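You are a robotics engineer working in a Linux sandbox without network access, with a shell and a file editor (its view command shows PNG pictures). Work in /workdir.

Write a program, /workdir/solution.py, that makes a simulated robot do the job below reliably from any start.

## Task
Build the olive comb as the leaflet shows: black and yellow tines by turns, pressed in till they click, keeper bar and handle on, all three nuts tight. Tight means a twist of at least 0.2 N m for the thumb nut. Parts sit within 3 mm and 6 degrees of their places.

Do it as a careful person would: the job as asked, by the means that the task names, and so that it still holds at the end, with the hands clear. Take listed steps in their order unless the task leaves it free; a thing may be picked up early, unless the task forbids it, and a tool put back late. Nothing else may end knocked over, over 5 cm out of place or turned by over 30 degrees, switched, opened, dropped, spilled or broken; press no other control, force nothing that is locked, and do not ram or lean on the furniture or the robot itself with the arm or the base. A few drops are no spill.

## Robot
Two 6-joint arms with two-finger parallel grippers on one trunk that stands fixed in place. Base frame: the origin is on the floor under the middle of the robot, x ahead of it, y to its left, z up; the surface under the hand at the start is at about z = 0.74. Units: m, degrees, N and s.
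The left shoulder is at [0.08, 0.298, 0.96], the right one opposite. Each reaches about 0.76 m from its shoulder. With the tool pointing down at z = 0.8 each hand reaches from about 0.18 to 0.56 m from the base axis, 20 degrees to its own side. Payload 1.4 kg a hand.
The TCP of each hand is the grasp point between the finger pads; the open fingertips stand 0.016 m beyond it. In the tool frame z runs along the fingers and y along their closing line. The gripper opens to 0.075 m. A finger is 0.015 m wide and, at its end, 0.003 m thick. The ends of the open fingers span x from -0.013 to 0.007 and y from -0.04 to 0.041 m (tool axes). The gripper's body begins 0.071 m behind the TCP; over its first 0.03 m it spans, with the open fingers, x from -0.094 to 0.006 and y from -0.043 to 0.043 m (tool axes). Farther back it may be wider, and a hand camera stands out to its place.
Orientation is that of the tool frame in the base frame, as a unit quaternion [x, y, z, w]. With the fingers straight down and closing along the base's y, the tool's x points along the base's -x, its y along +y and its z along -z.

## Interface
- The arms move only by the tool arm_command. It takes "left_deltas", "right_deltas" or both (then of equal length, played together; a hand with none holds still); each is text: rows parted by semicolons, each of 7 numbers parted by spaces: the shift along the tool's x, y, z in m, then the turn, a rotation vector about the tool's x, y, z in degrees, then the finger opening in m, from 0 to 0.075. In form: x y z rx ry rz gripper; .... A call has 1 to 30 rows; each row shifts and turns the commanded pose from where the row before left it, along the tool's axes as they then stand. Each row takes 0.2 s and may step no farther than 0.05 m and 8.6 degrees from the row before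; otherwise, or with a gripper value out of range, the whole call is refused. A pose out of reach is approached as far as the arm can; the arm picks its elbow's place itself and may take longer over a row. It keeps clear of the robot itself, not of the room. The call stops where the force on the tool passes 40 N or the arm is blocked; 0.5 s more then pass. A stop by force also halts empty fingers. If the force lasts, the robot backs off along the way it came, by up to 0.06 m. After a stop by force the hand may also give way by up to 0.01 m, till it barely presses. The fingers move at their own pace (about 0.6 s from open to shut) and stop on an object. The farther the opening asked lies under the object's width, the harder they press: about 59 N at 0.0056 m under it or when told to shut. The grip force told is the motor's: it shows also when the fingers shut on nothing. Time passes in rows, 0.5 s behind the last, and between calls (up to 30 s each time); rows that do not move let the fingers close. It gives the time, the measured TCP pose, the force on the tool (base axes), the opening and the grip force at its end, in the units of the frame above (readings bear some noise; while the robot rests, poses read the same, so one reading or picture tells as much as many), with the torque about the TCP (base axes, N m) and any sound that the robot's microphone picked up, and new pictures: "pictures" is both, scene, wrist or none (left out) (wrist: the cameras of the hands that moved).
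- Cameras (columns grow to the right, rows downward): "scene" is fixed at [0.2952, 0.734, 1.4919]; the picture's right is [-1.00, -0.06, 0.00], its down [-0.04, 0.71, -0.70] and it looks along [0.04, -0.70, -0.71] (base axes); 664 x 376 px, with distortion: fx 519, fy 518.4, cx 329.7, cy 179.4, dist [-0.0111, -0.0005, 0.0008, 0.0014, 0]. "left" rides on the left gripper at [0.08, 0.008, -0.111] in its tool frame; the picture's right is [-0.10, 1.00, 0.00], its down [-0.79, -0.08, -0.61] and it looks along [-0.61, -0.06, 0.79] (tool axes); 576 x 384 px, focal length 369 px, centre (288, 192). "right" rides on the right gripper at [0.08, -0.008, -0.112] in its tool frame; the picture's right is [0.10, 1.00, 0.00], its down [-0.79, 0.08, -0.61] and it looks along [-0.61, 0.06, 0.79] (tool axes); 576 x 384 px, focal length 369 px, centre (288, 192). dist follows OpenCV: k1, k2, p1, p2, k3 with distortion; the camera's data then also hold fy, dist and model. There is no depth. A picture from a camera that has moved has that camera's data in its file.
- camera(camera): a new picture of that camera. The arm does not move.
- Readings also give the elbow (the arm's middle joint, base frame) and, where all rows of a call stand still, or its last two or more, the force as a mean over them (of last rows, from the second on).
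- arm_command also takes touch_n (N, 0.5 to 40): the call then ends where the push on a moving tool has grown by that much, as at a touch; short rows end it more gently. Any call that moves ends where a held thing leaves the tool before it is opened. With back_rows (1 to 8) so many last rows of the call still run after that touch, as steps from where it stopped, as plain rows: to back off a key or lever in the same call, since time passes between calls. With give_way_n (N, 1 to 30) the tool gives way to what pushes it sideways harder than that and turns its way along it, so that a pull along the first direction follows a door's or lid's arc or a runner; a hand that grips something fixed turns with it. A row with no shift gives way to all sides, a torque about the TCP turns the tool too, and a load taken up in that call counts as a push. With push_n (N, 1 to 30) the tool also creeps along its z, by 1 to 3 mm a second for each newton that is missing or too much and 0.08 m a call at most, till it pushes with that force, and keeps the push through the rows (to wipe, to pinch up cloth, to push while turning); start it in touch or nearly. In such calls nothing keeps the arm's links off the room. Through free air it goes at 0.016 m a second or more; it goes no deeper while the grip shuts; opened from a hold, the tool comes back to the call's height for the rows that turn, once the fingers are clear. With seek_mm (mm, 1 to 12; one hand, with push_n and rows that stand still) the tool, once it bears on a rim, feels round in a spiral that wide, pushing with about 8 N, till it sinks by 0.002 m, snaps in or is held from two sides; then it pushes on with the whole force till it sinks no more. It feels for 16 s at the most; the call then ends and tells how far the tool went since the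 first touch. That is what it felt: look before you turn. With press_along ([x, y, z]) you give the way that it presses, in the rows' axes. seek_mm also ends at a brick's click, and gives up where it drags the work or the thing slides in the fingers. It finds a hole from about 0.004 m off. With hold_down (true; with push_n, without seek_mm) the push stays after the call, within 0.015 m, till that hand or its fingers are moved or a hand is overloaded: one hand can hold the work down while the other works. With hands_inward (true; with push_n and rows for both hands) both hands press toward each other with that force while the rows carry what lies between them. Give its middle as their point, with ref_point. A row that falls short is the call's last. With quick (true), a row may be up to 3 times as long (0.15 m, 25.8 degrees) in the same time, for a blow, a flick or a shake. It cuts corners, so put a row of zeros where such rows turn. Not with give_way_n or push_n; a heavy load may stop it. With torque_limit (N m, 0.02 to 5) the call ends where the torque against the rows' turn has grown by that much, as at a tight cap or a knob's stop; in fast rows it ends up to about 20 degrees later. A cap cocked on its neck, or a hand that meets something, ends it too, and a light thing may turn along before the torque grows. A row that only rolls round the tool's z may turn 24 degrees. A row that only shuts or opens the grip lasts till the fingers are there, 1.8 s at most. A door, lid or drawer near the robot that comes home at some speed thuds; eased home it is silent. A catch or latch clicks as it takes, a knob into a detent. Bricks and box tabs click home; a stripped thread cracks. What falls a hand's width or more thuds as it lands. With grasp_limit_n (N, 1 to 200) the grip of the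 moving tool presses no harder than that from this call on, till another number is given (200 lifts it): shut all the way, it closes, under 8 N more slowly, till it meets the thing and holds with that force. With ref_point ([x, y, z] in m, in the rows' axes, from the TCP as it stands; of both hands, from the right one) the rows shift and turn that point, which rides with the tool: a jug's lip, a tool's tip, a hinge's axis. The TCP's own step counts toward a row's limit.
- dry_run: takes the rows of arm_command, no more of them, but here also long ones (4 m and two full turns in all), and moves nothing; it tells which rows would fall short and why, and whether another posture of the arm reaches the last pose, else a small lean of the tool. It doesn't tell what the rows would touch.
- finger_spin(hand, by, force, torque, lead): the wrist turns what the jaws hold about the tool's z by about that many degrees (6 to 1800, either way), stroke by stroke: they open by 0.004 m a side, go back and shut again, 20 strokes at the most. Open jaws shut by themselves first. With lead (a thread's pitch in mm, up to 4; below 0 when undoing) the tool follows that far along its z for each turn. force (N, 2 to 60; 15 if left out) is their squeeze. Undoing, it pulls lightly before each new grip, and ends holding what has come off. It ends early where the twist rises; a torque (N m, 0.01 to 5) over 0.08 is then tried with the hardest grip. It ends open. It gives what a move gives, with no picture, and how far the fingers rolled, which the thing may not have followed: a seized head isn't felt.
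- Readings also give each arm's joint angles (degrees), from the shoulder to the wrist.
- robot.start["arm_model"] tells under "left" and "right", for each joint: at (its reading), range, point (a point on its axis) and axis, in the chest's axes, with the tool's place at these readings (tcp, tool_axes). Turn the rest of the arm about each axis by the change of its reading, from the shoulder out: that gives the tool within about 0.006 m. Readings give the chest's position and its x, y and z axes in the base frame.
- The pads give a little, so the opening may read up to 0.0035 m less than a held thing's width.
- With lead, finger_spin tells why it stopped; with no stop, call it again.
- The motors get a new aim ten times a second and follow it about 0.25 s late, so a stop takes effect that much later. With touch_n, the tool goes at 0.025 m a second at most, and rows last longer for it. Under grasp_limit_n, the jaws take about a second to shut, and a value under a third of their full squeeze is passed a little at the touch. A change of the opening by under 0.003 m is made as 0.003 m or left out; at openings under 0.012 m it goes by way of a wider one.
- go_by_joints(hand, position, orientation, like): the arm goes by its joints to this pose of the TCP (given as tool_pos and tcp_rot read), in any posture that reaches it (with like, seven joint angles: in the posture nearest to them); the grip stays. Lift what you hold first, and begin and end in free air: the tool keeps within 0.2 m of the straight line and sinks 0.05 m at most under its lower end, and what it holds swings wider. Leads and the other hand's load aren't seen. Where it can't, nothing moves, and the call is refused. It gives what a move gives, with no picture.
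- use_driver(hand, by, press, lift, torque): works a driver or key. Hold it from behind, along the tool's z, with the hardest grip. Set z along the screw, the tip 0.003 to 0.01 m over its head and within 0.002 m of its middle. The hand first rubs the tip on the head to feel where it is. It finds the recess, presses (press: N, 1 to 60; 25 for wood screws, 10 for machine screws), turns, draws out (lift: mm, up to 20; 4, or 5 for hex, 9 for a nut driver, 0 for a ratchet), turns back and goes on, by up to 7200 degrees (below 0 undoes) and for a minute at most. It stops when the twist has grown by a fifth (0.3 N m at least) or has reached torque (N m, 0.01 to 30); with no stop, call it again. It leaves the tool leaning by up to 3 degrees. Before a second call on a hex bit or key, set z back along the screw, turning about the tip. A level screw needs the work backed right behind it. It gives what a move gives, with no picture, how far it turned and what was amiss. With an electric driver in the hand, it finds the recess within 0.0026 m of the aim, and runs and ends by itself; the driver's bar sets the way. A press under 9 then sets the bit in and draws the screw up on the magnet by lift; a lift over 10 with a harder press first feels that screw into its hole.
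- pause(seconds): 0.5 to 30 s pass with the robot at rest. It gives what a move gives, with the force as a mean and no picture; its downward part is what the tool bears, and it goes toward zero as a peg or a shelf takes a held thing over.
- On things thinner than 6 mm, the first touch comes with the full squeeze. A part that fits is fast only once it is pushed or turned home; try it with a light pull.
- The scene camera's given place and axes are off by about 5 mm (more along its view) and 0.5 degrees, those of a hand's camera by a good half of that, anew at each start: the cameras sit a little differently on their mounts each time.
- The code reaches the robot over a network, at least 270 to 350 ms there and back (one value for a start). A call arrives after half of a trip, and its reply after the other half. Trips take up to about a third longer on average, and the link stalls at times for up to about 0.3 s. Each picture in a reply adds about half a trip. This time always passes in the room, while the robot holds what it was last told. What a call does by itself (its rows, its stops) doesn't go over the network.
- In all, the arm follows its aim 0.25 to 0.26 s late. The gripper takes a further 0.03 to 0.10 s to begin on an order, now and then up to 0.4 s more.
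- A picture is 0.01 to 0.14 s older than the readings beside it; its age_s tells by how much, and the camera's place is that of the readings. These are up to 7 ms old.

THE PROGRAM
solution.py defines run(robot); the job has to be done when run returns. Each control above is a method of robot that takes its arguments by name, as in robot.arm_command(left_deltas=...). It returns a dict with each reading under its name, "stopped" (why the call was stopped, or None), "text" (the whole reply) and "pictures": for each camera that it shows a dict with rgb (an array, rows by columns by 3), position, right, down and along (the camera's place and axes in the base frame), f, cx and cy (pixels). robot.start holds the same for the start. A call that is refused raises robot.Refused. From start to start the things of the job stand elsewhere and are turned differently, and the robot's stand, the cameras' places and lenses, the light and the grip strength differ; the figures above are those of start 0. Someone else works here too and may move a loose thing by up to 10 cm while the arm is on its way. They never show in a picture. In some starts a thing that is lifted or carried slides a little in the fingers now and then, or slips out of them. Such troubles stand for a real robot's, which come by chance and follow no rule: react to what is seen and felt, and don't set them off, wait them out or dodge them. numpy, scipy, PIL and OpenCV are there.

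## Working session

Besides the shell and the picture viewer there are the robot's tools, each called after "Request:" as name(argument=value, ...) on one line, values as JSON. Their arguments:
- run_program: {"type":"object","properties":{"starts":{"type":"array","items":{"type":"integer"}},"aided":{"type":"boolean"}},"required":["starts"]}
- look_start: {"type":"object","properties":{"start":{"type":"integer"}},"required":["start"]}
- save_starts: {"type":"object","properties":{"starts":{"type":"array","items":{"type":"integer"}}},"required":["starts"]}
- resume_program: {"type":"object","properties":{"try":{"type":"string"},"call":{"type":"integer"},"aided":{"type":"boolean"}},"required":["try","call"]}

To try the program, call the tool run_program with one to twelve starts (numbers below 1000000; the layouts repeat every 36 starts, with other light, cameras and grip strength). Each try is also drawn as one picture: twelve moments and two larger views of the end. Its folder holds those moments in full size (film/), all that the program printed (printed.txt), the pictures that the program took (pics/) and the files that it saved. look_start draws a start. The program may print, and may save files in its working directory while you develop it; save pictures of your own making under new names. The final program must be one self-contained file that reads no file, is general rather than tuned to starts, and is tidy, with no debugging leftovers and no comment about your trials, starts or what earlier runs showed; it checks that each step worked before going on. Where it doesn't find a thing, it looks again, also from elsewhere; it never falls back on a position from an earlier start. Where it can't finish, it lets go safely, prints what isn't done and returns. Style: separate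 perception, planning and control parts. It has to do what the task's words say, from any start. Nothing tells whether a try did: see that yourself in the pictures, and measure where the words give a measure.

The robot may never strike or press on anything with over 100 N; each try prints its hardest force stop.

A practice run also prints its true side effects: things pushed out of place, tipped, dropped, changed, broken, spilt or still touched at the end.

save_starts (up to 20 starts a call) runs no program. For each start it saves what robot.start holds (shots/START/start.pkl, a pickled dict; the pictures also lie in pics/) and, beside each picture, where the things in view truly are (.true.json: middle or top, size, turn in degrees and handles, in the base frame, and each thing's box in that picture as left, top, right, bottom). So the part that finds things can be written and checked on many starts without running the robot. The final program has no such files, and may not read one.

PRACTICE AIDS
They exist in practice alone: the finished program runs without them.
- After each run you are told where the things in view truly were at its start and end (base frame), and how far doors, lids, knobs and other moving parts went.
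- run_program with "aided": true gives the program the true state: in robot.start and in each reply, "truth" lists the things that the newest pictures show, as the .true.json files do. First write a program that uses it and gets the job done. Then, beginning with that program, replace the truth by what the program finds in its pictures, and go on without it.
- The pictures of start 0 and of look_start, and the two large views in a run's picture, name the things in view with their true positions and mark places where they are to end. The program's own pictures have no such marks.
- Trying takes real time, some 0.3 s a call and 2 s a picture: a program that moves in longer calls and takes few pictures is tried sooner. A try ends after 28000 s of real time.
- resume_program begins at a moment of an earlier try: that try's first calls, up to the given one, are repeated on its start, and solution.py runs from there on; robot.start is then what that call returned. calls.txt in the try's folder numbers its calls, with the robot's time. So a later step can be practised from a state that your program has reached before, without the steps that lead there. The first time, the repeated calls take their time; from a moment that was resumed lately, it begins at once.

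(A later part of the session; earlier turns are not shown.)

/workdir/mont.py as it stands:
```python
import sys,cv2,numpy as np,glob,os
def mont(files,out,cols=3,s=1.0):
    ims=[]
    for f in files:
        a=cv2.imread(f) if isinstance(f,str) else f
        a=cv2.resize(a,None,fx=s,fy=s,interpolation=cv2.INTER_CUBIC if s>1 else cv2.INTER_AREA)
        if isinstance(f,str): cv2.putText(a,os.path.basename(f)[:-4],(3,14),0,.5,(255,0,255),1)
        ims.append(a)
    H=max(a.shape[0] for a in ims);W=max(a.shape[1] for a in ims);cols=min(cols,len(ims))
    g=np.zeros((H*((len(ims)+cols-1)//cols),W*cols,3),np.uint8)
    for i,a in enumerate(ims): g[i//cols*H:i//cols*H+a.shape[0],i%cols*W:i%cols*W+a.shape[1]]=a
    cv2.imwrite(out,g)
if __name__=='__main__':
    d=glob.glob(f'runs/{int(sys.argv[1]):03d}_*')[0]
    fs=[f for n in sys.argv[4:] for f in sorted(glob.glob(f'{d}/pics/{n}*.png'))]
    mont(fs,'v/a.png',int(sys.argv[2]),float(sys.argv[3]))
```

```bash
cd /workdir && cat src/g_job.py
```

```text
# =============================================================================================
# Job: looking for things
# =============================================================================================

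SEARCH_SPOTS = np.array(level([(0.3, -0.28), (0.5, -0.45), (0.5, -0.12), (0.3, 0.28), (0.5, 0.4),
                               (0.5, 0.12), (0.3, 0), (0.68, -0.25), (0.3, -0.55)], TABLE_Z))
BACK_OF_TABLE = np.array(level([(0.8, -0.15), (0.8, 0.2)], TABLE_Z + 0.1))


class Lookout:
    """Moves the cameras to find things."""

    def __init__(self, world, arms):
        self.world, self.arms = world, arms

    def survey(self, start):
        """Find all things, and what the cameras and the arms' readings are off by."""
        world, arms = self.world, self.arms
        world.start_over()
        for side in SIDES:
            over_table = shift(0.35, ARM_BASE[side][1, 3], 0.97) @ leaning(0, 0)
            arms.travel(side, over_table, alone=False)
            world.mount[side] = fit_mount(side, [(arms.view(side), world.gap[side])])
            arms.park(side)
        for name in ("head", "bar", "handle", "rack", *NUTS):
            world.put(name, np.eye(4))
        for colour, slots in RACK_SLOTS.items():
            for tine, slot in zip((t for t in TINES if TINES[t] == colour), slots):
                world.put(tine, slot, spread(0.2, 0.1, 0.5, 0), "rack")
        scenes = [arms.view("scene"), arms.view("scene", start)]
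        world.put("head", [*candidates(world, scenes, "head", WORK_AREA), on_table(0.4, 0, 0)][0])
        find_leaflet(world, scenes)
        self.find("head", scenes, "right")
        self.calibrate("right", "head", (50, -50))
        right = self.overviews(SEARCH_SPOTS[:3])
        for name in (*NUTS, "handle", "bar"):
            self.find(name, scenes[:1] + right, "right")
        left = self.overviews(SEARCH_SPOTS[3:5])
        self.find("rack", scenes[:1] + left, "left")
        self.calibrate("left", "rack", (50, -50))
        self.link_arms()
        if not find_leaflet(world, scenes):
            find_leaflet(world, self.overviews(BACK_OF_TABLE))
        find_table(world, scenes[:1] + right + left)
        world.calibrated = True

    def overviews(self, spots):
        return list(filter(None, [self.view_of(spot, 0.42) for spot in spots]))

    def calibrate(self, side, name, rolls):
        """Look at a thing from several sides, which shows what the arm's readings are off by."""
        for roll in rolls:
            self.spot(side, name, self.world.pose(name), 0.3, roll * DEG)

    def link_arms(self):
        """Let the arms look at the head by turns, which ties together what the two of them see."""
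        world, head = self.world, self.world.pose("head")
        view = self.view_of(head[:3, 3], 0.3, "left")
        if not (view and recognise(world, view, "head", head, unmoved=True)):
            raise Lost("head")
        self.calibrate("left", "head", [-50])
        view = self.view_of(head[:3, 3], 0.3, "right")
        if not (view and track(world, view, "head")):
            raise Lost("head")

    def view_of(self, point, distance, side=None, roll=0.0):
        """A view of a point from a hand's camera, or None."""
        side = side or next(filter(self.world.held, SIDES), nearer_side(point))
        tool = viewpoint(self.world, side, point, distance, roll)
        if tool is None:
            return None
        self.arms.travel(side, tool)
        return self.arms.view(side)

    def spot(self, side, name, middle, distance, roll=0.0):
        """A view towards a pose in which a thing was made out, or None."""
        world, view = self.world, self.view_of(middle[:3, 3], distance, side, roll)
        if view and (track(world, view, name) or recognise(world, view, name, world.pose(name))):
            return view
        return None

    def searching_views(self, first):
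        yield first
        self.arms.park_idle()
        yield [self.arms.view("scene")]
        for spot in SEARCH_SPOTS:
            yield [self.view_of(spot, 0.4, roll=25 * DEG)]

    def find(self, name, first, side=None):
        """Search for a thing in some first views and then all over, and make sure from near."""
        for views in self.searching_views(first):
            for place in candidates(self.world, filter(None, views), name, WORK_AREA)[:2]:
                near = self.view_of(place[:3, 3], 0.32, side)
                if near and recognise(self.world, near, name, place):
                    return
        raise Lost(name)

    def find_again(self, name, side=None):
        world, before = self.world, self.world.pose(name)
        view = self.view_of(before[:3, 3], 0.36, side)
        if not (view and (recognise(world, view, name, before) or track(world, view, name))):
            self.find(name, [view], side)

    def review(self, side, point):
        """Make sure that no loose part has been moved from round about a point."""
        view = self.view_of(point, 0.33, side)
        for name in self.world.loose_parts() if view else ():
            if track(self.world, view, name) is False:
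                raise Lost(name)

    def glance(self, side, name):
        """Look at a thing, and at what the hand holds, from where the hand is.

        Tells whether the thing showed well.
        """
        view = self.arms.view(side)
        if self.world.held(side):
            track(self.world, view, self.world.held(side))
        before = self.world.pose(name)
        seen = track(self.world, view, name)
        if not seen and stretch(self.world.joints[side]) > 0.1:
            seen = recognise(self.world, view, name, before, unmoved=True) or seen
        if not seen and name in NUTS:       # it may have tipped
            seen = recognise(self.world, view, name, before) or seen
        if seen is False or has_moved(self.world, name, before):
            raise Lost(name)
        return seen

    def make_sure(self, side, name):
        """Glance at a thing; if that leaves doubt, look at it from a better place."""
        before = self.world.pose(name)
        if not self.glance(side, name):
            self.find_again(name, side)
            if has_moved(self.world, name, before):
                raise Lost(name)

    def sits(self, side, step):
        """Whether a part shows on its seat."""
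        for roll in (0, 50 * DEG, -50 * DEG):
            view = self.spot(side, "head", self.world.pose(step.name), 0.24, roll)
            height = view and height_over_seat(self.world, view, step.name, step.seat)
            if height is not None and height < 3 * MM:
                return True
        return False


# =============================================================================================
# Job: handling things
# =============================================================================================

CARRY_Z = TABLE_Z + 15 * MM
POISED_Z = TABLE_Z + 36 * MM     # open fingers are just above the things that lie on the table
HOVER = 5 * MM
FEELING = [shift(radius * MM * np.cos(2.4 * i), radius * MM * np.sin(2.4 * i))
           for i, radius in enumerate([0, 0, 0, *np.linspace(0.8, 2.6, 9)])]
STIRRING = [shift(radius * MM * np.cos(4.5 * radius), radius * MM * np.sin(4.5 * radius))
            for radius in 4 * np.sqrt(np.linspace(0, 1, 30))]
LIGHT_PUSH = 4


class Hands:
    """Takes things, one at a time, and puts them where they should go."""

    def __init__(self, world, arms, lookout):
        self.world, self.arms, self.lookout = world, arms, lookout
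        self.side, self.grip, self.origin = "left", None, None
        self.intent = np.eye(4)     # the tool pose that the last move was for

    @property
    def load(self):
        return self.world.held(self.side)

    @property
    def leading_point(self):
        """The point of the load that has to find its seat, in the tool's frame."""
        return (self.world.place[self.load] @ shift(y=HANDLE_HOLE * (self.load == "handle")))[:3, 3]

    def reach_for(self, side, name, hold, opening, back, alone=True):
        """Bring the open fingers round a thing, guided by the hand's camera."""
        world, arms, base = self.world, self.arms, self.world.parent[name] or name

        def tool():
            return world.pose(name) @ hold

        self.intent = tool()
        least = TABLE_Z if length(arms.miss(side, world.pose(name))) < 50 * MM else TRAVEL_Z
        arms.travel(side, stand_off(world, side, tool(), back), least, alone)
        self.lookout.make_sure(side, base)
        self.side, arms.opening[side] = side, opening
        if base == name:
            arms.travel(side, raised(world, side, tool(), POISED_Z), TABLE_Z, alone)
            self.lookout.glance(side, name)
            arms.settle(side, raised(world, side, tool(), POISED_Z), 3 * MM)
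        arms.travel(side, tool(), TABLE_Z, alone)
        if base not in ("head", *NUTS):     # these show badly from so near
            self.lookout.glance(side, base)
        if length(arms.miss(side, tool()) * [1, 1, 0.7]) > 7 * MM:
            raise Lost(base)
        arms.settle(side, tool(), 1.2 * MM)

    def take(self, name, choice):
        """Grip a thing as planned."""
        world, arms, grips = self.world, self.arms, GRIPS[name]
        side, grip, turned = SIDES[choice[0]], choice[1], grips.turns[choice[2]]
        hold, width, base = grips.tools[grip, 0], grips.widths[grip], world.parent[name] or name
        self.reach_for(side, name, turned @ hold, width + TAKING, 70 * MM)
        arms.set_fingers(side, 0)
        world.jostle(base, TOUCHED)
        if abs(world.gap[side] - width + MM) > 3 * MM:
            arms.set_fingers(side, width + TAKING)
            raise Lost(base)
        self.grip, self.origin = grip, (world.parent[name], world.place[name])
        world.put(name, world.pose(name) @ turned)
        world.clasp(name, side, hold, GRIPPED)

    def best_turn(self, place, rise):
        """Of the turns that leave the load alike, the one that suits the hand at a place."""
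        costs = costs_at(self.world, self.load, place, LEAVING, rise)
        choice = cheapest(costs[SIDES.index(self.side), self.grip])
        if not choice:
            raise Trouble(f"the place of the {self.load} is out of reach")
        return GRIPS[self.load].turns[choice]

    def set_down(self, place):
        """Lay the load on the table."""
        tool = place @ self.best_turn(place, 0.0) @ inverse(self.world.place[self.load])
        self.arms.travel(self.side, shift(z=HOVER) @ tool, CARRY_Z)
        self.arms.glide(self.side, shift(z=-MM) @ tool, 6 * MM, free=False)
        self.let_go(None, place)
        if abs(tool[2, 1]) > 0.7:       # a finger has to be drawn out from under it
            self.arms.glide(self.side, shift(*(-25 * MM * tool[:2, 2])) @ tool, free=False)

    def insert(self, base, seat, rise, enough):
        """Let the load down onto its seat on another thing, feeling round till it sinks enough."""
        world, arms, side, name = self.world, self.arms, self.side, self.load
        seat = seat @ self.best_turn(world.pose(base) @ seat, rise)

        def tool(height):
            return shift(z=height) @ world.pose(base) @ seat @ inverse(world.place[name])

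        def sink(aside):
            """Lower the load till it meets something; returns how far above its seat that is."""
            for height in [*np.arange(rise - 10 * MM, 8 * MM, -22 * MM), -MM]:
                if arms.miss(side, tool(0))[2] > height:
                    arms.glide(side, aside @ tool(height), 6 * MM, free=False)
                if arms.miss(side, tool(0))[2] > height + 5 * MM:
                    break
            return arms.miss(side, tool(0))[2]

        self.intent = tool(0)
        for count, aside in enumerate(FEELING):
            if count % 4 == 0:
                offsets = (25 * MM, 45 * MM) if name == "bar" else (55 * MM, 0)
                arms.travel(side, stand_off(world, side, tool(rise + HOVER), *offsets), CARRY_Z)
                self.lookout.make_sure(side, base)
                arms.travel(side, tool(rise + HOVER), CARRY_Z)
                arms.settle(side, tool(rise + HOVER), 2 * MM, self.leading_point)
            self.lookout.glance(side, base)
            arms.settle(side, aside @ tool(rise + HOVER), 0.8 * MM, self.leading_point)
            above = sink(aside)
            if above > enough and name == "handle":
                arms.bear_down(side, STIRRING @ tool(above), world.pose(side)[:3, 3], LIGHT_PUSH)
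                world.jostle(base, 2 * TOUCHED)
                above = sink(aside)
            if above < enough:
                return
            world.jostle(base, TOUCHED / 2)
            arms.glide(side, aside @ tool(rise + HOVER))
        raise Trouble(f"the {name} does not go onto its seat")

    def let_go(self, base, place):
        """Open the fingers, and note where the load now is."""
        world, name = self.world, self.load
        world.put(name, place, SEATED if base else np.zeros(6), base)
        world.jostle(base or name, TOUCHED if base else NUDGED)
        self.arms.set_fingers(self.side, GRIPS[name].widths[self.grip] + LEAVING)

    def put_back(self):
        base, place = self.origin
        if base:
            self.insert(base, place, TINE_PEG, 5 * MM)
            self.let_go(base, place)
        else:
            self.set_down(place)

    def move(self, name, place):
        """Take a thing to another place on the table."""
        choice = plan_grip(self.world, name, place)
        if not choice:
            raise Trouble(f"the {name} cannot be moved")
        self.lookout.review(SIDES[choice[0]], place[:3, 3])
        self.take(name, choice)
        self.set_down(place)
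        self.lookout.find_again(name, self.side)

    def slide(self, name, side, hold, opening, way):
        """Touch a thing, and take it along the table."""
        world, arms = self.world, self.arms
        self.reach_for(side, name, shift(z=HOVER) @ hold, opening, 50 * MM)
        start = world.pose(name)
        tools = between(start, way @ start, np.linspace(-0.35, 1.2, 20).clip(0, 1)) @ hold
        push = LIGHT_PUSH * (name in NUTS) * ramp(np.arange(len(tools)), -1, 2)
        arms.glide(side, tools[0], free=False)
        arms.bear_down(side, tools, start[:3, 3], push)
        arms.glide(side, shift(z=HOVER) @ tools[-1])
        world.place[name] = way @ start
        world.jostle(name, NUDGED)
        self.lookout.find_again(name, side)

    def lay_flat(self, name):
        """If a thing lies awry, take it to a free place."""
        if is_awry(self.world, name):
            for place in itertools.islice(halts(self.world, self.world, name, 0.0), 1):
                self.move(name, place)

    def bring_within_reach(self, name):
        """If no hand can grip a loose part well, slide it, or take away what lies before it."""
        for reserve in (AMPLE, SCANT, SCANT, SCANT):
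            if can_take(self.world, name, reserve):
                break
            if sliding := plan_slide(self.world, name, reserve):
                self.slide(name, *sliding)
            elif reserve == SCANT and (clearing := plan_clearing(self.world, name)):
                self.move(*clearing)


# =============================================================================================
# Job: turning a nut
# =============================================================================================

THREAD = 6.5 * MM       # a nut rests on its stud this far above its seat, till it is turned
SNUG = 0.15             # N m by which the twist grows when a nut has come down
LOOSE, TIGHT = 0.19, 0.35       # N m as they are read, which is with the wrist's friction
WRING = 30 * DEG
WRINGS = 4              # in the first ones, much of the twist is mere rubbing
HOLD_DOWN = 8           # N with which the fingertips keep the clamped part down
EASING_IN = np.array([1 / 3, 2 / 3, 1, 1])
ASTRIDE = 14 * MM       # fingers this wide apart rest on the bar on both sides of a stud


class NutRunner:
    """Runs a nut down its stud, stroke by stroke, and tightens it."""

    def __init__(self, hands, step):
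        self.world, self.arms, self.hands, self.step = hands.world, hands.arms, hands, step
        self.side = self.hold = self.span = self.post = self.steadying = None
        self.twists = []        # what the nut has borne since it became snug

    @property
    def nut(self):
        return self.world.pose(self.step.name)

    @property
    def height(self):
        return self.world.place[self.step.name][2, 3] - self.step.seat[2, 3]

    @property
    def borne(self):
        return max(self.twists[-2:])

    def tools(self, angles):
        return np.array([self.nut @ turn(z=-angle) @ self.hold for angle in angles])

    def bear(self, angles, forces, **options):
        return self.arms.bear_down(self.side, self.tools(angles), self.nut[:3, 3], forces, **options)

    @contextlib.contextmanager
    def steadied(self):
        """Choose the hand that is to turn, and have the other hold an end of the comb meanwhile.

        It holds the nut there, too lightly to undo it, or else it presses on the bar.
        """
        world, arms, plan = self.world, self.arms, plan_post(self.world, self.step)
        if not plan:
            raise Trouble(f"the head cannot be held for the {self.step.name}")
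        self.side, other, hold = plan[0], OTHER[plan[0]], inverse(world.pose("head")) @ plan[1]
        self.hands.reach_for(other, "head", hold, NUT_WIDTH + TAKING, 70 * MM)
        arms.set_fingers(other, ASTRIDE, 25)
        on_bar = world.gap[other] < ASTRIDE + 5 * MM
        self.post = shift(z=-HOVER * on_bar) @ world.pose("head") @ hold
        self.steadying = 12 if on_bar else LIGHT_PUSH
        try:
            yield
        finally:
            if not on_bar:
                arms.set_fingers(other, NUT_WIDTH + LEAVING)

    def aim(self):
        """Keep the comb down with one hand, and put the other's open fingers round the nut."""
        arms, name, other = self.arms, self.step.name, OTHER[self.side]
        arms.bear_down(other, [self.post] * 4, self.post[:3, 3], self.steadying * EASING_IN)
        if length(arms.miss(other, self.post)) > 14 * MM:
            raise Lost("head")
        plan = plan_stroke(self.world, self.step, self.side, self.post)
        if not plan:
            raise Trouble(f"the {name} cannot be turned where it is")
        self.hold, self.span = plan
        self.hands.reach_for(self.side, name, self.hold, NUT_WIDTH + LEAVING, 55 * MM, alone=False)

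    def grip(self, squeeze):
        self.arms.set_fingers(self.side, 0, squeeze)
        if abs(self.world.gap[self.side] - NUT_WIDTH + MM) > 3 * MM:
            self.arms.set_fingers(self.side, NUT_WIDTH + LEAVING)
            raise Lost("head")

    def angle(self):
        return -yaw_of(inverse(self.nut) @ self.world.pose(self.side) @ inverse(self.hold))

    def release(self, drift, start=0.0):
        """Let go of the nut, and note how far it has gone down and the head may have turned."""
        world, name = self.world, self.step.name
        sunk = min(PITCH * (self.angle() - start) / (2 * np.pi), self.height)
        self.arms.set_fingers(self.side, NUT_WIDTH + LEAVING)
        world.place[name] = shift(z=-sunk) @ world.place[name]
        world.loosen_about("head", self.nut, spread(1.5, 0, 0, drift))

    def stroke(self):
        """Grip the nut, turn it and let it go. Tells whether it became snug."""
        self.grip(FULL_GRIP if self.height < 1.4 * PITCH else 15)
        free = self.bear(np.arange(self.span, DEG, -15 * DEG)[::-1], 0, torque_limit=SNUG)
        snug = "torque" in (self.arms.reply["stopped"] or "")
        self.release(0.6 if free else 3)
        if not free and not snug:
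            raise Trouble(f"the {self.side} arm was stopped as it turned the {self.step.name}")
        return snug

    def run_down(self):
        turned = 0.0
        for strokes in itertools.count():
            if strokes % 4 == 0:
                self.aim()
            else:
                self.roll(self.span, 0)
            if self.stroke():
                return
            turned += self.span
            if turned / (2 * np.pi) > 1.6 * THREAD / PITCH:
                raise Trouble(f"the {self.step.name} does not take the thread")

    def roll(self, start, end):
        """Turn the open fingers round the nut."""
        angles = np.linspace(start, end, round(abs(end - start) / (15 * DEG)) + 1)[1:]
        if len(angles):
            path = self.world.joints_for(self.side, self.tools(angles))[0]
            self.arms.follow(self.side, path, quick=True)

    def wring(self):
        """Turn the snug nut on with the hardest grip. Returns the twist that it bears.

        The fingertips press the clamped part down, so that the nut does not rub on it.
        """
        self.aim()
        start = max(np.arange(0, self.span - WRING + DEG, 15 * DEG),
                    key=lambda angle: abs((turn(z=-angle - 5 * DEG) @ self.hold)[0, 1]))
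        self.roll(0, start)
        self.arms.set_fingers(self.side, NUT_WIDTH + 2 * MM)
        self.hold = shift(z=-4 * MM) @ self.hold
        self.bear([start] * 4, HOLD_DOWN * EASING_IN)
        self.grip(FULL_GRIP)
        twists = []
        for angle in np.linspace(start, start + WRING, 7)[1:]:
            self.bear([angle] * 2, HOLD_DOWN)
            twists.append(self.arms.twist(self.side, self.nut[:3, 3]))
        self.bear([self.angle() - DEG] * 3, np.linspace(HOLD_DOWN, 0, 3))
        self.release(4, start)
        return sorted(twists)[-2]

    def tighten(self):
        with self.steadied():
            for _ in range(WRINGS + 5):
                if len(self.twists) >= WRINGS and self.borne >= TIGHT:
                    return
                if not self.twists:
                    self.run_down()
                twist = self.wring()
                self.twists = [*self.twists, twist] if twist > LOOSE else []
        raise Trouble(f"the {self.step.name} does not get tight")


# =============================================================================================
# Job: the steps
# =============================================================================================

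SURVEYS, TRIES = 3, 12      # a try counts twice if it fails with all things in their places


class Job:
    def __init__(self, robot):
        self.start = robot.start
        self.world = World(robot.start["pictures"]["scene"])
        self.arms = Arms(robot, self.world)
        self.lookout = Lookout(self.world, self.arms)
        self.hands = Hands(self.world, self.arms, self.lookout)
        self.steps, self.runners = [], {}
        self.arranged = 0       # the number of next steps for which the things are well placed

    def build(self):
        self.look_round()
        while self.steps:
            self.persist(self.steps[0])
            self.steps.pop(0)

    def look_round(self):
        for _ in range(SURVEYS):
            try:
                self.lookout.survey(self.start)
                self.steps = leaflet_steps(self.world)
                return
            except Trouble as new:
                trouble = new
        raise trouble

    def persist(self, step):
        """Do a step; after trouble, set right what can be set right and go on with it."""
        trouble, tries = None, 0
        while tries < TRIES:
            try:
                if isinstance(trouble, Lost):
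                    self.lookout.find_again(trouble.name)
                elif trouble:
                    self.stand_back()
                    for name in ("head", *self.world.loose_parts()):
                        self.lookout.find_again(name)
                return self.do(step)
            except Trouble as new:
                trouble, self.arranged = new, 0
                self.world.mishaps.append(self.hands.intent)
                tries += 1 if isinstance(trouble, Lost) else 2
        raise trouble

    def arrange(self):
        for name in ("head", *self.world.loose_parts()):
            self.hands.lay_flat(name)
        for name in self.world.loose_parts():
            self.hands.bring_within_reach(name)
            self.hands.lay_flat(name)
        moves, served = plan_arrangement(self.world, self.steps)
        for name, place in moves:
            self.hands.move(name, place)
        self.arranged = served

    def do(self, step):
        if self.arranged <= 0 and not self.hands.load:
            self.arrange()
        if self.world.parent[step.name] != "head":
            self.fit(step)
        if step.name in NUTS:
            self.runners.setdefault(step, NutRunner(self.hands, step)).tighten()
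            self.arranged = 0       # the head has crept while the nut was turned
        if step.name not in TINES and not self.lookout.sits(self.hands.side, step):
            raise Trouble(f"the {step.name} does not sit on its seat")
        self.arranged -= 1

    def fit(self, step):
        world, arms, hands, name = self.world, self.arms, self.hands, step.name
        if hands.load not in (None, name):
            hands.put_back()
        if not hands.load:
            choice = plan_grip(world, name, world.pose("head") @ step.seat, step.rise)
            if not choice:
                raise Trouble(f"the {name} or its seat is out of reach")
            hands.take(name, choice)
        clicks = arms.clicks
        hands.insert("head", step.seat, step.rise, step.enough)
        for force in (22, 29, 36) if name in TINES else ():
            if arms.clicks == clicks:
                arms.press(hands.side, world.pose(name)[:3, 3], force)
        if name in TINES and arms.clicks == clicks:
            raise Trouble(f"the {name} does not click")
        hands.let_go("head", shift(z=THREAD * (name in NUTS)) @ step.seat)

    def stand_back(self):
        """Put back what is held, and take the empty hands clear."""
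        with contextlib.suppress(Trouble):
            if self.hands.load:
                self.hands.put_back()
        self.arms.park_idle()

    def withdraw(self):
        """Stand back; what cannot be put back is laid down where it is."""
        self.stand_back()
        with contextlib.suppress(Trouble):
            if self.hands.load:
                self.arms.touch_down(self.hands.side)
                self.hands.let_go(None, self.world.pose(self.hands.load))
        self.arms.park_idle()


def run(robot):
    job = Job(robot)
    try:
        job.build()
    except Trouble as trouble:
        undone = ", ".join(dict.fromkeys(step.name for step in job.steps)) or "the whole comb"
        print(f"Stopped because {trouble}. Not done: {undone}.")
    else:
        twists = ", ".join(f"{runner.borne:.2f}" for runner in job.runners.values())
        print(f"The comb is built. Twists on its nuts, as read at the wrist: {twists} N m.")
    job.withdraw()
```

```bash
cd /workdir && cat dev/t_5058.py; cat build.py; ls runs/054_start5058; cat runs/054_start5058/printed.txt; ls dev; cat dev/x4*.py | head -120
```

```text
import sys; sys.path.insert(0,'/workdir/dev')
from t_plan import *
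import json
def state():
    import rp;w=rp.snap('055_start5058','surveyed')[0];steps=leaflet_steps(w)
    w.put('head',on_table(0.636,-0.425,-100*DEG)@shift(y=.035));w.put('handle',on_table(0.537,-0.226,10*DEG))
    for s in steps[:13]: w.put(s.name,s.seat,parent='head')
    j=json.load(open('runs/054_start5058/pics/703_right.json'));eye=from_axes([j[k] for k in('right','down','along')],j['position']);ps=[]
    for u,v in (((535-357)/.62,(1007-952)/.62),((514-357)/.62,(1054-952)/.62)):
        d=eye[:3,:3]@[(u-j['cx'])/j['f'],(v-j['cy'])/j['f'],1];ps.append(eye[:3,3]+d*(0.75-eye[2,3])/d[2])
    off=np.array([.417,-.377,.75])-ps[0]
    w.put(steps[13].name,on_table(*(ps[0]+off)[:2],0));w.put(steps[15].name,on_table(*(ps[1]+off)[:2],0))
    return w,steps[13:]
if __name__=='__main__':
    w,steps=state();print(w.table,[(n,w.pose(n)[:2,3],can_take(w,n),can_take(w,n,AMPLE)) for n in ['head',*w.loose_parts()]])
    print(np.argwhere(np.isfinite(taking_costs(w,'head'))).tolist())
    t=time.time()
    for st,served in stations(w,steps):
        m=moves_for(w.fork(),st,served);print(len(served),st[:2,3],round(yaw_of(st)/DEG),m and [(n,p[:2,3]) for n,p in m],plan_grip(w,'head',st),'%.0f'%(time.time()-t))
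# build.py [final | devmain [run snaplabel]]
import glob,sys,pickle,zlib,base64
s=''.join(open(f).read() for f in sorted(glob.glob('/workdir/src/*.py'))).rstrip()+'\n'
open('/workdir/dev/sol.py','w').write(s)
if len(sys.argv)>1:
    if sys.argv[1]!='final':
        snap=label=None;n=0
        if len(sys.argv)>2:
            label=sys.argv[3];n,b=pickle.load(open(glob.glob(f'/workdir/runs/{sys.argv[2]}/snaps.pkl')[0],'rb'))[label];snap=base64.b64encode(b).decode();print('resume at call',n)
        s+=open('/workdir/dev/rec.py').read()+open(f'/workdir/dev/{sys.argv[1]}.py').read()+f'\nSNAP_LABEL={label!r}\nSNAP={snap!r}\nSNAP_BASE={n}\n'
    compile(s,'s','exec')
    open('/workdir/solution.py','w').write(s)
calls.txt
film
film.png
pics
printed.txt
solution.py
Stopped because the nut 3 cannot be brought to its place. Not done: nut 3, handle, nut 1.
aa.pkl
aa.py
aa2.py
aa3.py
aa4.py
aimerr.py
ba0.pkl
ba0.py
ba1.pkl
ba1.py
base0.py
body.py
body2.py
bound.npy
calls.py
data.py
drift.py
drops.py
e1.py
e2.py
e3.py
ed.py
epi.py
err.py
err2.py
fake.py
fake2.py
far.py
farnuts.py
fing.pkl
fing.py
fing2.py
fit0.py
free.py
held.py
hexa.py
hfit.py
hg.py
hpics.py
hy.py
lagdata.py
leaf.pkl
lg.sh
mksnap.py
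models0.py
pathchk.py
pecks.py
q1.py
q2.py
q3.py
q4.py
rec.py
rp.py
show1.py
sol.py
someone.py
st.py
sun.py
sunny.py
t1.py
t2.py
t3.py
t4.py
t5.py
t6.py
t_395.py
t_5058.py
t_acq.py
t_h.py
t_hand.py
t_holes.py
t_leaf.py
t_mask.py
t_nut.py
t_or.py
t_or2.py
t_or3.py
t_or4.py
t_ov.py
t_plan.py
t_prop.py
t_rec.py
t_scene.py
t_side.py
t_side2.py
t_side3.py
t_sit.py
t_table.py
t_tine.py
tight.py
top.py
tr.sh
tt.py
unused.py
viz.py
woodset.pkl
woodset.py
wr.py
wr2.py
wr3.py
x1.py
x10.py
x11.py
x12.py
x13.py
x2.py
x3.py
x4.py
x5.py
x6.py
x7.py
x8.py
x9.py
def main(job, rec, label):
    w, a = job.world, job.arms
    if not label:
        job.look_round(); listed_last(job, rec); rec.snap('surveyed')
    try:
        while job.steps:
            rec.snap(job.steps[0].name)
            job.persist(job.steps[0]); job.steps.pop(0)
        print('done')
    except Trouble as t: print('GAVE UP', t); say('GAVE UP', t)
    job.withdraw()
```

```bash
cd /workdir && cat dev/t_plan.py; cat dev/rec.py; cat dev/tr.sh dev/lg.sh
```

```text
import sys,pickle,time,os;sys.path.insert(0,'/workdir');sys.path.insert(0,'/workdir/dev');os.chdir('/workdir')
from sol import *
import sol as S,tab
from mont import mont
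np.set_printoptions(precision=2,suppress=True,linewidth=200)
LEAF=pickle.load(open('dev/leaf.pkl','rb'))
def tp(t):
    T=on_table(*t['centre'][:2],t['yaw']*DEG)
    return T@shift(y=.035) if t['name']=='comb head' else T
def mk(i):
    d=pickle.load(open(f'shots/{i}/start.pkl','rb'));w=World(d['pictures']['scene']);T=tab.truth(i)
    for h in SIDES: w.read_arm(h,solve_joints(inverse(ARM_BASE[h])@parking(h))[0],.075)
    g=lambda n:[tp(t) for t in T if t['name']==n]
    w.put('head',g('comb head')[0]);w.put('bar',g('keeper bar')[0]);w.put('handle',g('comb handle')[0]);w.put('leaflet',LEAF[i])
    L=g('long tine');w.put('rack',on_table(*np.mean([t[:2,3] for t in L],0),yaw_of(L[0]))@shift(y=-.024))
    for c in (BLACK,YELLOW):
        for n,s in zip([n for n in TINES if TINES[n]==c],RACK_SLOTS[c]): w.put(n,s,parent='rack')
    N=g('thumb nut');rng=np.random.default_rng(i)
    v=View('scene',d['pictures']['scene']);v.classify(w.eye('scene'));w.put('nut 1',np.eye(4))
    N+=[c for c in candidates(w,[v],'nut 1',WORK_AREA) if all(length(c[:2,3]-n[:2,3])>.03 for n in N)]
    for n,p in zip(NUTS,N): w.put(n,p)
    if os.environ.get('ERR'):
        r=np.random.default_rng(i+int(os.environ['ERR']))
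        for h in SIDES: w.errors[h][[0,1,9,10,11]]=r.normal(size=5)*[.008,.008,3*DEG,2*DEG,2*DEG]
    for n in NUTS[len(N):]:
        while True:
            p=shift(*rng.uniform(-.08,.02,1),*rng.uniform(-.12,.1,1))@N[0]
            if gaps(w,w.things(),p,footprint(n))>.03: w.put(n,p);break
    P=obstacles(w)[:-1,:2];w.table=(P.min(0)-[0,.11],P.max(0)+[0,.11])
    return w
def draw(ws,lab):
    a=np.full((300,400,3),255,np.uint8);px=lambda p:np.c_[200-(p[:,1]+.05)*330,300-(p[:,0]-.02)*330].astype(np.int32)
    cv2.rectangle(a,*map(tuple,px(np.array(ws[0].table))),(200,200,200),1)
    for k,w in enumerate(ws):
        for n in w.things():
            col={'head':(0,100,255),'bar':(120,120,120),'handle':(30,80,140),'rack':(100,200,220),'leaflet':(255,200,200)}.get(n,(0,160,0) if n in NUTS else (0,0,0))
            for s in SHAPES[n].solids:
                h=cv2.convexHull(px(apply(w.pose(n),s.corners)))
                cv2.fillConvexPoly(a,h,col) if k==1 else cv2.polylines(a,[h],True,col if k==0 else (255,0,255) if n=='head' else col)
    for h in SIDES: cv2.circle(a,tuple(px(ARM_BASE[h][None,:3,3])[0]),4,(0,0,0),-1)
    cv2.putText(a,str(lab),(3,22),0,.7,(0,0,255),2);return a
if __name__=='__main__':
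  ims=[]
  for i in eval(sys.argv[1]):
    w=mk(i);t0=time.time();steps=leaflet_steps(w);ws=[w.fork()];s=f'{i:2d}'
    try:
      served=0
      for k,st in enumerate(steps):
        if served<=0:
            for n in w.loose_parts():
              for res in (AMPLE,SCANT,SCANT):
                if not can_take(w,n,res):
                    P=plan_slide(w,n,res)
                    if P: w.put(n,P[3]@w.pose(n));s+=f' [SLIDE {n} {res} {P[2]} {P[3][:2,3]}]'
                    elif res==SCANT and (m:=plan_clearing(w,n)): w.put(*m);s+=f' [CLEAR {m[0]}]'
            moves,served=plan_arrangement(w,steps[k:]);s+=f' <{served}>'
            for n,p in moves:
                g=plan_grip(w,n,p);sp=w.joints_for(SIDES[g[0]],w.pose(n)@GRIPS[n].tools[g[1],g[2]])[1];s+=' !%d'%(sp/MM) if sp<.026 else '';w.put(n,p);s+=' [H%s%d %.2f,%.2f,%d]'%('LR'[g[0]],g[1],p[0,3],p[1,3],yaw_of(p)/DEG) if n=='head' else ' [%s]'%n[0]
            ws.append(w.fork())
        g=plan_grip(w,st.name,w.pose('head')@st.seat,st.rise)
        sp=min(w.joints_for(SIDES[g[0]],w.pose(st.name)@GRIPS[st.name].tools[g[1],g[2]])[1],1)
        c=costs_at(w,st.name,w.pose('head')@st.seat,LEAVING,st.rise)[g[0],g[1]];sp2=w.joints_for(SIDES[g[0]],w.pose('head')@st.seat@GRIPS[st.name].tools[g[1],c.argmin()])[1]
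        if min(sp,sp2)<.026: s+=' !%s:%d/%d'%(st.name[0],sp/MM,sp2/MM)
        lean=lambda T:round(np.arccos(-T[2,2])/DEG)
        if k>11 and k!=15: s+=' %s%s%d'%(st.name[0],'LR'[g[0]],lean(GRIPS[st.name].tools[g[1],0]))
        if st.name in NUTS:
            h,po=plan_post(w,st);T,sp=plan_stroke(w,st,h,po);N=w.pose('head')@st.seat;s+='{%d}'%(wrist_room(w,{h:np.array([N@turn(z=-a)@T for a in np.linspace(0,sp,9)]),OTHER[h]:po}).min()/MM);s+='/%s%d%s%s'%(h[0],lean(T),'' if sp>2 else ':%d'%round(sp/DEG),'' if po is None else '+%d'%lean(po))
        w.put(st.name,st.seat,parent='head');served-=1
    except Trouble as e: s+=' FAIL '+str(e)
    print(s,'%.0fs'%(time.time()-t0),flush=True);ims.append(draw(ws,i))
  mont(ims,sys.argv[2] if len(sys.argv)>2 else 'v/a.png',5,.9)

# ---------------- dev only
import pickle, time as _time, traceback, base64, zlib
np.set_printoptions(precision=2, suppress=True, linewidth=200)
_OUT = []
import sys as _sys, types as _types
_m = _sys.modules['solx'] = _types.ModuleType('solx')
for _c in (Lead, Step): _c.__module__ = 'solx'; setattr(_m, _c.__name__, _c)
_REC = None
def say(*a):
    _OUT.append('[%d %.0f] ' % (len(_REC.log) - 1, _REC.t) + ' '.join(('%.2f' % x) if isinstance(x, float) else str(x) for x in a))
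class Rec:
    def __init__(s, robot):
        global _REC
        _REC = s
        s.robot = robot; s.start = robot.start; s.Refused = robot.Refused; s.log = [('start', {}, robot.start)]; s.t = robot.start.get('time', 0); s.snaps = {}; s.job = None; s.t0 = _time.time()
    def __getattr__(s, name):
        def f(**kw):
            r = getattr(s.robot, name)(**kw)
            k = dict(r); s.t = r.get('time', s.t)
            if r.get('pictures'):
                k['pictures'] = {c: {**p, 'rgb': None} for c, p in r['pictures'].items()}
                if s.job: k['world'] = zlib.compress(pickle.dumps(s.job.world.__dict__), 1)
            if s.job: k['aim_before'] = dict(s.job.arms.aim)
            k['real'] = _time.time() - s.t0
            s.log.append((name, kw, k))
            extra = [l for l in r['text'].split('\n') if 'out of reach' in l or not l.startswith(('time', 'left', 'right', 'chest', 'stops so', 'stopped'))]
            if name != 'camera' and (extra or r.get('stopped')): say('  TEXT', r.get('stopped') or '', '|'.join(extra)[:300])
            return r
        return f
    def snap(s, label):
        j = s.job
        s.snaps[label] = (len(s.log) - 1 + SNAP_BASE * (s.start['time'] > 0), zlib.compress(pickle.dumps((j.world.__dict__, {k: v for k, v in j.arms.__dict__.items() if k not in ('robot', 'world', 'reply')}, {k: v for k, v in j.__dict__.items() if k not in ('arms', 'world', 'lookout', 'hands', 'start', 'runners')}, {k: v for k, v in j.hands.__dict__.items() if k not in ('arms', 'world', 'lookout')})), 1))
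        say('SNAP', label); say('  stretch', *[j.world.errors[h][STRETCH] / DEG for h in SIDES])
    def save(s):
        say('real time', _time.time() - s.t0, 'cpu', _time.process_time(), 'pictures', sum(len(r.get('pictures') or ()) for _, _, r in s.log))
        pickle.dump(s.log, open('log.pkl', 'wb')); pickle.dump(s.snaps, open('snaps.pkl', 'wb')); open('out.txt', 'w').write('\n'.join(_OUT) + '\n')
_fitted = fitted
_M = []
def fitted(*a, **k):
    t, m = _fitted(*a, **k); _M.append('%d/%d' % (m.shown, m.expected)); return t, m
def _seeing(f):
    def g(world, view, name, *a, **k):
        before = world.place[name]; _M.clear()
        tool = world.pose(view.camera)
        ok = f(world, view, name, *a, **k); d = inverse(before) @ world.place[name]
        say('  ' + f.__name__, view.camera, name, ok, *_M, (d[:3, 3] / MM).round(1), (rotation_vector(d) / DEG).round(1), 'arm', ((world.pose(view.camera) - tool)[:3, 3] / MM).round(1))
        return ok
    return g
track, recognise = _seeing(track), _seeing(recognise)
def _moving(f):
    def g(self, side, goal, *a, **k):
        r = f(self, side, goal, *a, **k)
        say('   ', f.__name__, side[0], (goal[:3, 3] / MM).round(), 'lean %d' % round(np.arccos(min(1, -goal[2, 2])) / DEG), 'miss', (self.miss(side, goal) / MM).round(1), 'bias', (self.lead[side].terms[:, 0] / DEG).round(1), self.lead[side].terms[:, 1].round(1), 'F', self.reply[side + '_contact_force'], 'gap %.1f' % (self.world.gap[side] / MM))
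        return r
    return g
Arms.travel, Arms.glide = _moving(Arms.travel), _moving(Arms.glide)
def _short(x):
    if isinstance(x, np.ndarray): return '(%.3f %.3f %d)' % (x[0, 3], x[1, 3], yaw_of(x) / DEG) if x.shape == (4, 4) else str(x.round(3)) if x.size < 7 else 'arr%d' % len(x)
    if isinstance(x, Step): return x.name
    if isinstance(x, View): return 'v'
    if isinstance(x, (tuple, list)): return '(' + ' '.join(map(_short, x)) + ')'
    return '%.4f' % x if isinstance(x, float) else str(x)[:30]
def _traced(f):
    def g(self, *a, **k):
        say('>', f.__name__, *map(_short, a))
        r = f(self, *a, **k)
        if r is not None: say('<', f.__name__, _short(r))
        return r
    return g
for _c, _names in ((Hands, 'take insert set_down let_go move put_back slide'), (NutRunner, 'wring run_down'), (Lookout, 'survey find_again find sits review'), (Arms, 'press twist')):
    for _n in _names.split():
        if hasattr(_c, _n): setattr(_c, _n, _traced(getattr(_c, _n)))
_aim = NutRunner.aim
def _aim2(self):
    try: _aim(self)
    finally:
        o = OTHER[self.side]; say('  POST', o, (self.arms.miss(o, self.post) / MM).round(1), self.arms.reply[o + '_contact_force'], 'room %d' % (wrist_room(self.world, {h: self.world.pose(h) for h in SIDES}) / MM))
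NutRunner.aim = _aim2
def true_angle(self):
    T = self.arms.reply.get('truth') or []
    H = [t for t in T if t['name'] == 'comb head']; N = [t for t in T if 'nut' in t['name'] and length(np.array(t['centre']) - self.nut[:3, 3]) < .045 and t['centre'][2] > .76]
    return ((H[0]['yaw'] - N[0]['yaw']) % 360 if H and N else np.nan), (H[0]['yaw'] if H else np.nan)
_wring = NutRunner.wring
def _wring2(self, *a):
    n, h = true_angle(self); r = _wring(self, *a); n2, h2 = true_angle(self)
    say('WRUNG', self.step.name, 'lean %d' % round(np.arccos(min(1, -self.hold[2, 2])) / DEG), 'nut %.0f head %.0f' % ((n2 - n + 180) % 360 - 180, h2 - h), 'W', r, 'at %.0f' % n2); return r
NutRunner.wring = _wring2
def listed_last(job, rec):
    cs = [t['centre'] for t in rec.start.get('truth') or [] if 'nut' in t['name']]
    if cs:
        ks = [i for i, s in enumerate(job.steps) if s.name in NUTS]; names = [job.steps[i].name for i in ks]
        far = [min(length(job.world.pose(n)[:3, 3] - c) for c in cs) for n in names]
        if np.argmax(far) == 2: names[1:] = names[:0:-1]
        for i, n in zip(ks, names): s = job.steps[i]; job.steps[i] = Step(n, s.seat, s.rise, s.enough)
_hos = height_over_seat
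def height_over_seat(world, view, name, seat):
    _M.clear(); h = _hos(world, view, name, seat); say('  HEIGHT', name, h and float(h / MM), *_M, truth(name[:3], world.pose(name)[:3, 3])); return h
_pa = plan_arrangement
def plan_arrangement(world, steps):
    t = _time.process_time(); m = _pa(world, steps); say('  PLAN', _short(m[::-1]), 'cpu', _time.process_time() - t); return m
_do = Job.do
def _do2(self, step):
    try: return _do(self, step)
    except Trouble as t:
        say('TROUBLE', t, [f.name for f in traceback.extract_tb(t.__traceback__) if f.name != 'g'][2:]); _REC.snap('trouble%d' % (len(_REC.log) - 1)); raise
Job.do = _do2
def truth(name, near=None):
    for _, _, r in _REC.log[::-1]:
        if r.get('pictures'):
            ts = [t for t in r.get('truth') or [] if name in t['name']]
            if near is not None: ts = sorted(ts, key=lambda t: length(np.array(t['centre']) - near))[:1]
            return [(t['centre'], t['yaw'], t['tilt']) for t in ts]
def run(robot):
    rec = Rec(robot)
    try:
        resumed = robot.start.get('time', 1) > 0
        if resumed:
            first = robot.start if 'left_tool_pos' in robot.start else robot.pause(seconds=0.5)
            rec.start = {**first, 'pictures': {'scene': dict(right=[1, 0, 0], down=[0, 1, 0], along=[0, 0, 1], position=[0, 0, 0])}}
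        job = rec.job = Job(rec)
        if SNAP and resumed:
            w, a, j, h = pickle.loads(zlib.decompress(base64.b64decode(SNAP)))
            job.world.__dict__.update(w); job.arms.__dict__.update(a); job.__dict__.update(j); job.hands.__dict__.update(h); job.world.calibrated = True
        main(job, rec, SNAP_LABEL if resumed else None)
    except Exception:
        say(traceback.format_exc()); print(_OUT[-1][-200:])
    finally:
        rec.save()
#!/bin/bash
# tr.sh RUNPREFIX : troubles per start
for d in /workdir/runs/$1*; do echo "== $(basename $d)"; awk '/SNAP [a-z]/ && !/SNAP trouble/ {s=$4" "$5" "$6} /TROUBLE|GAVE|Error/ {print s": "$0}' $d/out.txt | sed "s/TROUBLE the //; s/is not where it was/LOST/; s/'//g" | cut -c1-170; done
#!/bin/bash
# lg.sh RUN from to : log lines between calls
awk -v a=$2 -v b=$3 '{n=substr($1,2)+0} n>=a && n<=b' /workdir/runs/$1/out.txt | sed 's/bias.*F/F/; s/  */ /g' | cut -c1-${4:-170}
```

```bash
cd /workdir && cat src/d_planning.py; grep -n "def find_table" -A32 src/c_perception.py; grep -n "table" src/c_perception.py src/a_geometry.py src/b_shapes.py | head -40
```

```text
# =============================================================================================
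# Planning: reach, room and paths
# =============================================================================================

OPEN = 75 * MM
TRAVEL_Z = TABLE_Z + 130 * MM   # only the leaflet stands higher
LIFT = 20 * MM                  # a way between things begins and ends straight up by this much
PLINTH = np.array([0.182, 0.43, 0.867])     # the upper front corners of what the arms stand on
BULK = np.array([[-17, 0, -9], [-38, 0, -73], [80, 0, -115]]) * MM      # fingers, body, camera
OFF_PLINTH = np.array([44, 73, 23]) * MM
OFF_SHOULDER = np.array([150, 150, 110]) * MM
WRIST = [(3, -2, -8, 52), (3, 73, -75, 38),                 # balls: link, x, z and radius (mm)
         (6, -46, -160, 37), (6, -70, -75, 55), (6, 80, -125, 24)]
SCANT, AMPLE = 4 * MM, 26 * MM  # reserves of reach; a stretched arm strays from its readings
DETOURS = np.array(sorted(grid(range(-120, 121, 3), range(-30, 31, 2)),
                          key=lambda detour: np.hypot(detour[0], 8 * detour[1]))) * [MM, DEG]


def bearing(side, point):
    """The heading from an arm's base to a point."""
    return np.arctan2(point[1] - ARM_BASE[side][1, 3], point[0] - ARM_BASE[side][0, 3])


def nearer_side(point):
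    return min(SIDES, key=lambda side: length(point[:2] - ARM_BASE[side][:2, 3]))


def body_room(side, joints):
    """How much nearer to the robot's own body the hand may come in these postures."""
    spots = apply(ARM_BASE[side] @ link_frames(joints)[-1], BULK)
    return np.minimum(length((abs(spots) - PLINTH).clip(0)) - OFF_PLINTH,
                      length(spots[..., :2] - ARM_BASE[side][:2, 3]) - OFF_SHOULDER).min(-1)


def wrist_room(world, tools):
    """How far apart, seen from above, the robot takes its wrists to be at each side's tool poses."""
    def balls(side):
        frames = ARM_BASE[side] @ link_frames(world.joints_for(side, tools[side])[0])
        return [(frames[link][..., :2, :] @ [x * MM, 0, z * MM, 1], radius * MM)
                for link, x, z, radius in WRIST]

    return np.min([length(middle - other) - radius - other_radius
                   for (middle, radius), (other, other_radius) in grid(*map(balls, SIDES))], 0)


def effort(world, side, tools, reserve):
    """How awkward tool poses are for an arm; infinite within a reserve of its limits."""
    joints, spare = map(np.array, world.joints_for(side, tools))
    near = (spare > 0) & (tools[..., 0, 3] < 0.42)
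    spare[near] = np.minimum(spare[near], 2 * body_room(side, joints[near]))
    to_stops = np.minimum(joints - JOINT_LOW, JOINT_HIGH - joints).min(-1)
    possible = (spare > reserve) & (to_stops / DEG > np.minimum(reserve / MM, 6))
    cost = (5 * ramp(spare, 45 * MM, 0)**2 + 0.3 * (joints[..., 4] / (30 * DEG))**2
            + 0.2 * (joints[..., 5] / (60 * DEG))**2)
    for mishap in world.mishaps:
        cost = cost + 3 * np.exp(-(((tools - mishap) * [1.5, 1.5, 1.5, 25])**2).sum((-1, -2)))
    return np.where(possible, cost, np.inf)


def in_reach(world, side, tools, reserve):
    return np.isfinite(effort(world, side, tools, reserve))


def obstacles(world, without=()):
    """Points on all the things but these."""
    return np.vstack([apply(world.pose(name), SHAPES[name].cloud) for name in world.things()
                      if name not in without] + [np.zeros((1, 3))])


def room(shape, frame, points, enough=15 * MM):
    """How far a shape at this pose keeps from these points, up to what is enough."""
    local = apply(inverse(frame), points)
    near = (local > shape.corners.min(0) - enough) & (local < shape.corners.max(0) + enough)
    return shape.distance(local[near.all(1)]).min(initial=enough)


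def is_clear(world, side, tools, margin=12 * MM):
    """Whether a hand and its load keep away from all other things at all these tool poses."""
    bodies = [(world.shape(name), world.relative(name, side)) for name in world.family(side)]
    points = obstacles(world, world.family(side))
    return all(room(shape, tool @ place, points, margin) >= margin
               for tool in tools for shape, place in bodies)


def raised(world, side, tool, height):
    """The tool pose lifted till hand and load are above a height, and drawn in or tilted by as
    little as brings it within reach."""
    bulk = np.vstack([apply(world.relative(name, side), world.shape(name).corners)
                      for name in world.family(side)])
    height = max(height, apply(tool, bulk)[:, 2].min())
    inward = unit((ARM_BASE[side] - tool)[:3, 3] * [1, 1, 0])
    for drawn, tilt in (DETOURS[:1].T, DETOURS.T):
        tools = np.tile(tool, (len(drawn), 1, 1))
        tilts = Rotation.from_rotvec(np.outer(tilt, np.cross(inward, [0, 0, 1])))
        tools[:, :3, :3] = tilts.as_matrix() @ tool[:3, :3]
        tools[:, :3, 3] += np.outer(drawn, inward)
        tools[:, 2, 3] = height - (tools[:, 2, :3] @ bulk.T).min(1)
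        possible = in_reach(world, side, tools, 0.8 * SCANT)
        if possible.any():
            break
    return tools[possible.argmax()]


def straight_path(world, side, start, goal):
    """The joint readings along a straight way, without those at its start."""
    way = max(length(goal[:3, 3] - start[:3, 3]),
              0.15 * length(rotation_vector(inverse(start) @ goal)))
    shares = np.linspace(0, 1, int(way / (4 * MM)) + 2)[1:]
    return world.joints_for(side, between(start, goal, shares))[0]


def travel_path(world, side, goal, least):
    """The joint readings along three legs: up, across at the lowest clear height, and down."""
    def climb(tool, height):
        top = raised(world, side, tool, height)[2, 3] - tool[2, 3]
        top = max(top, 0 if is_clear(world, side, [tool]) else LIFT)
        return [raised(world, side, shift(z=z) @ tool, 0) for z in np.linspace(0, top, 8)]

    for height in np.arange(least, TRAVEL_Z + 70 * MM, 20 * MM):
        up, down = climb(world.pose(side), height), climb(goal, height)[::-1]
        ends = world.joints_for(side, np.array([up[-1], down[0]]))[0]
        count = int(abs(ends[1] - ends[0]).max() / (3 * DEG)) + 3
        across = [raised(world, side, world.arm_frames(side, joints)[-1], height)
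                  for joints in np.linspace(*ends, count)]
        if is_clear(world, side, across, np.interp(count, [5, 12], [12 * MM, 24 * MM])):
            break
    return [world.joints_for(side, np.array(leg))[0].clip(JOINT_LOW, JOINT_HIGH)
            for leg in (up[1:], across, [*down[:-1], goal])]


def paced(path, stride):
    """Postures along a path, at most a stride of the tool apart, easing in and out."""
    tools = np.array([link_frames(joints)[-1] for joints in path])
    steps = inverse(tools[:-1]) @ tools[1:]
    passed = np.r_[0, np.cumsum(np.maximum(length(steps[:, :3, 3]),
                                           0.3 * length(rotation_vector(steps))) + 1e-9)]
    for count in itertools.count(1):
        rank = np.arange(count)
        strides = stride * np.minimum(1, np.minimum(0.3 * (rank + 1), 0.1 * (count - rank)**1.5))
        if strides.sum() >= passed[-1]:
            marks = np.cumsum(strides) * passed[-1] / strides.sum()
            return np.transpose([np.interp(marks, passed, column) for column in path.T])


def viewpoint(world, side, point, distance, roll=0.0):
    """A tool pose from which the hand's camera sees a point past the fingers, or None."""
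    for farther, lean in itertools.product((0, 0.05, 0.1, 0.16, 0.24), (0, 12, -12, 24, 36, -24)):
        sight = CAMERA_MOUNT[side] @ shift(*(unit(np.array([0, -0.3, 1])) * (distance + farther)))
        tool = (shift(*point) @ leaning(bearing(side, point) + roll, lean * DEG)
                @ shift(*-sight[:3, 3]))
        if (tool[2, 3] > TRAVEL_Z + 20 * MM and in_reach(world, side, tool, 36 * MM)
                and is_clear(world, side, [tool], 30 * MM)):
            return raised(world, side, tool, TRAVEL_Z)
    return None


def stand_off(world, side, tool, back, aside=0.0):
    """A clear tool pose short of this one, from which the camera sees where the tool will go."""
    towards_base = np.sign((ARM_BASE[side][:3, 3] - tool[:3, 3]) @ tool[:3, 1])
    for distance in np.arange(back, 0.2, 15 * MM):
        off = raised(world, side, tool @ shift(y=aside * towards_base, z=-distance), 0)
        if is_clear(world, side, [off]):
            break
    return off


def parking(side):
    outward = np.sign(ARM_BASE[side][1, 3])
    return shift(0.2, outward * 0.5, 1.0) @ leaning(outward * 55 * DEG, 0)
691:def find_table(world, views):
692-    """Note how far the table reaches for sure: under all things, and beside them if it shows."""
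693-    under = np.vstack([apply(world.pose(name), SHAPES[name].corners) for name in world.things()])
694-    world.table = (under[:, :2].min(0), under[:, :2].max(0))
695-    for corner, outward in zip(world.table, (-1, 1)):
696-        strip = np.array(grid(world.table[0][0] + np.arange(0.02, 0.25, 0.01),
697-                              corner[1] + outward * np.arange(0.1, 0.15, 0.01), [TABLE_Z]))
698-        bare = np.concatenate([view.shows_table(strip) for view in views])
699-        if len(bare) > 30 and bare.mean() > 0.75:
700-            corner[1] += outward * 0.11
src/c_perception.py:64:        """Balance the colours on the table's top, and work out the map of each look."""
src/c_perception.py:92:    def shows_table(self, spots):
src/c_perception.py:93:        """For those of these spots that are in view, whether they have the table's colour."""
src/c_perception.py:232:        self.table = None       # two corners of what is known to be table
src/c_perception.py:286:        """Allow for shifts and turns of a thing on the table."""
src/c_perception.py:510:    """The poses on the table, within an area, at which the colours speak for the thing."""
src/c_perception.py:529:        return view.colour_score(probes, on_table(*places.T) @ about_middle)
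src/c_perception.py:542:        found.append((near.max(), on_table(*best) @ about_middle))
src/c_perception.py:626:    """Likely poses of a thing on the table, the best first."""
src/c_perception.py:639:    poses = np.array([world.pose(name), on_table(0, 0, 0) @ LYING[name]])
src/c_perception.py:645:    """Search the view for a thing that lies, flat or awry, on the table somewhere near a pose.
src/c_perception.py:691:def find_table(world, views):
src/c_perception.py:692:    """Note how far the table reaches for sure: under all things, and beside them if it shows."""
src/c_perception.py:694:    world.table = (under[:, :2].min(0), under[:, :2].max(0))
src/c_perception.py:695:    for corner, outward in zip(world.table, (-1, 1)):
src/c_perception.py:696:        strip = np.array(grid(world.table[0][0] + np.arange(0.02, 0.25, 0.01),
src/c_perception.py:698:        bare = np.concatenate([view.shows_table(strip) for view in views])
src/a_geometry.py:6:  Planning    grasps, places on the table and collision-free paths
src/a_geometry.py:91:def on_table(x, y, yaw):
src/a_geometry.py:92:    """One pose, or a stack of poses, flat on the table."""
src/a_geometry.py:171:    rest = on_table(0, 0, -swing)[..., :3, :3] @ wrist[..., :3, :3]
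src/b_shapes.py:186:    """The origin is on the table under the middle socket; the neck points along -y."""
src/b_shapes.py:303:         if name in TINES else np.eye(4) for name in SHAPES}     # how each thing rests on the table
```

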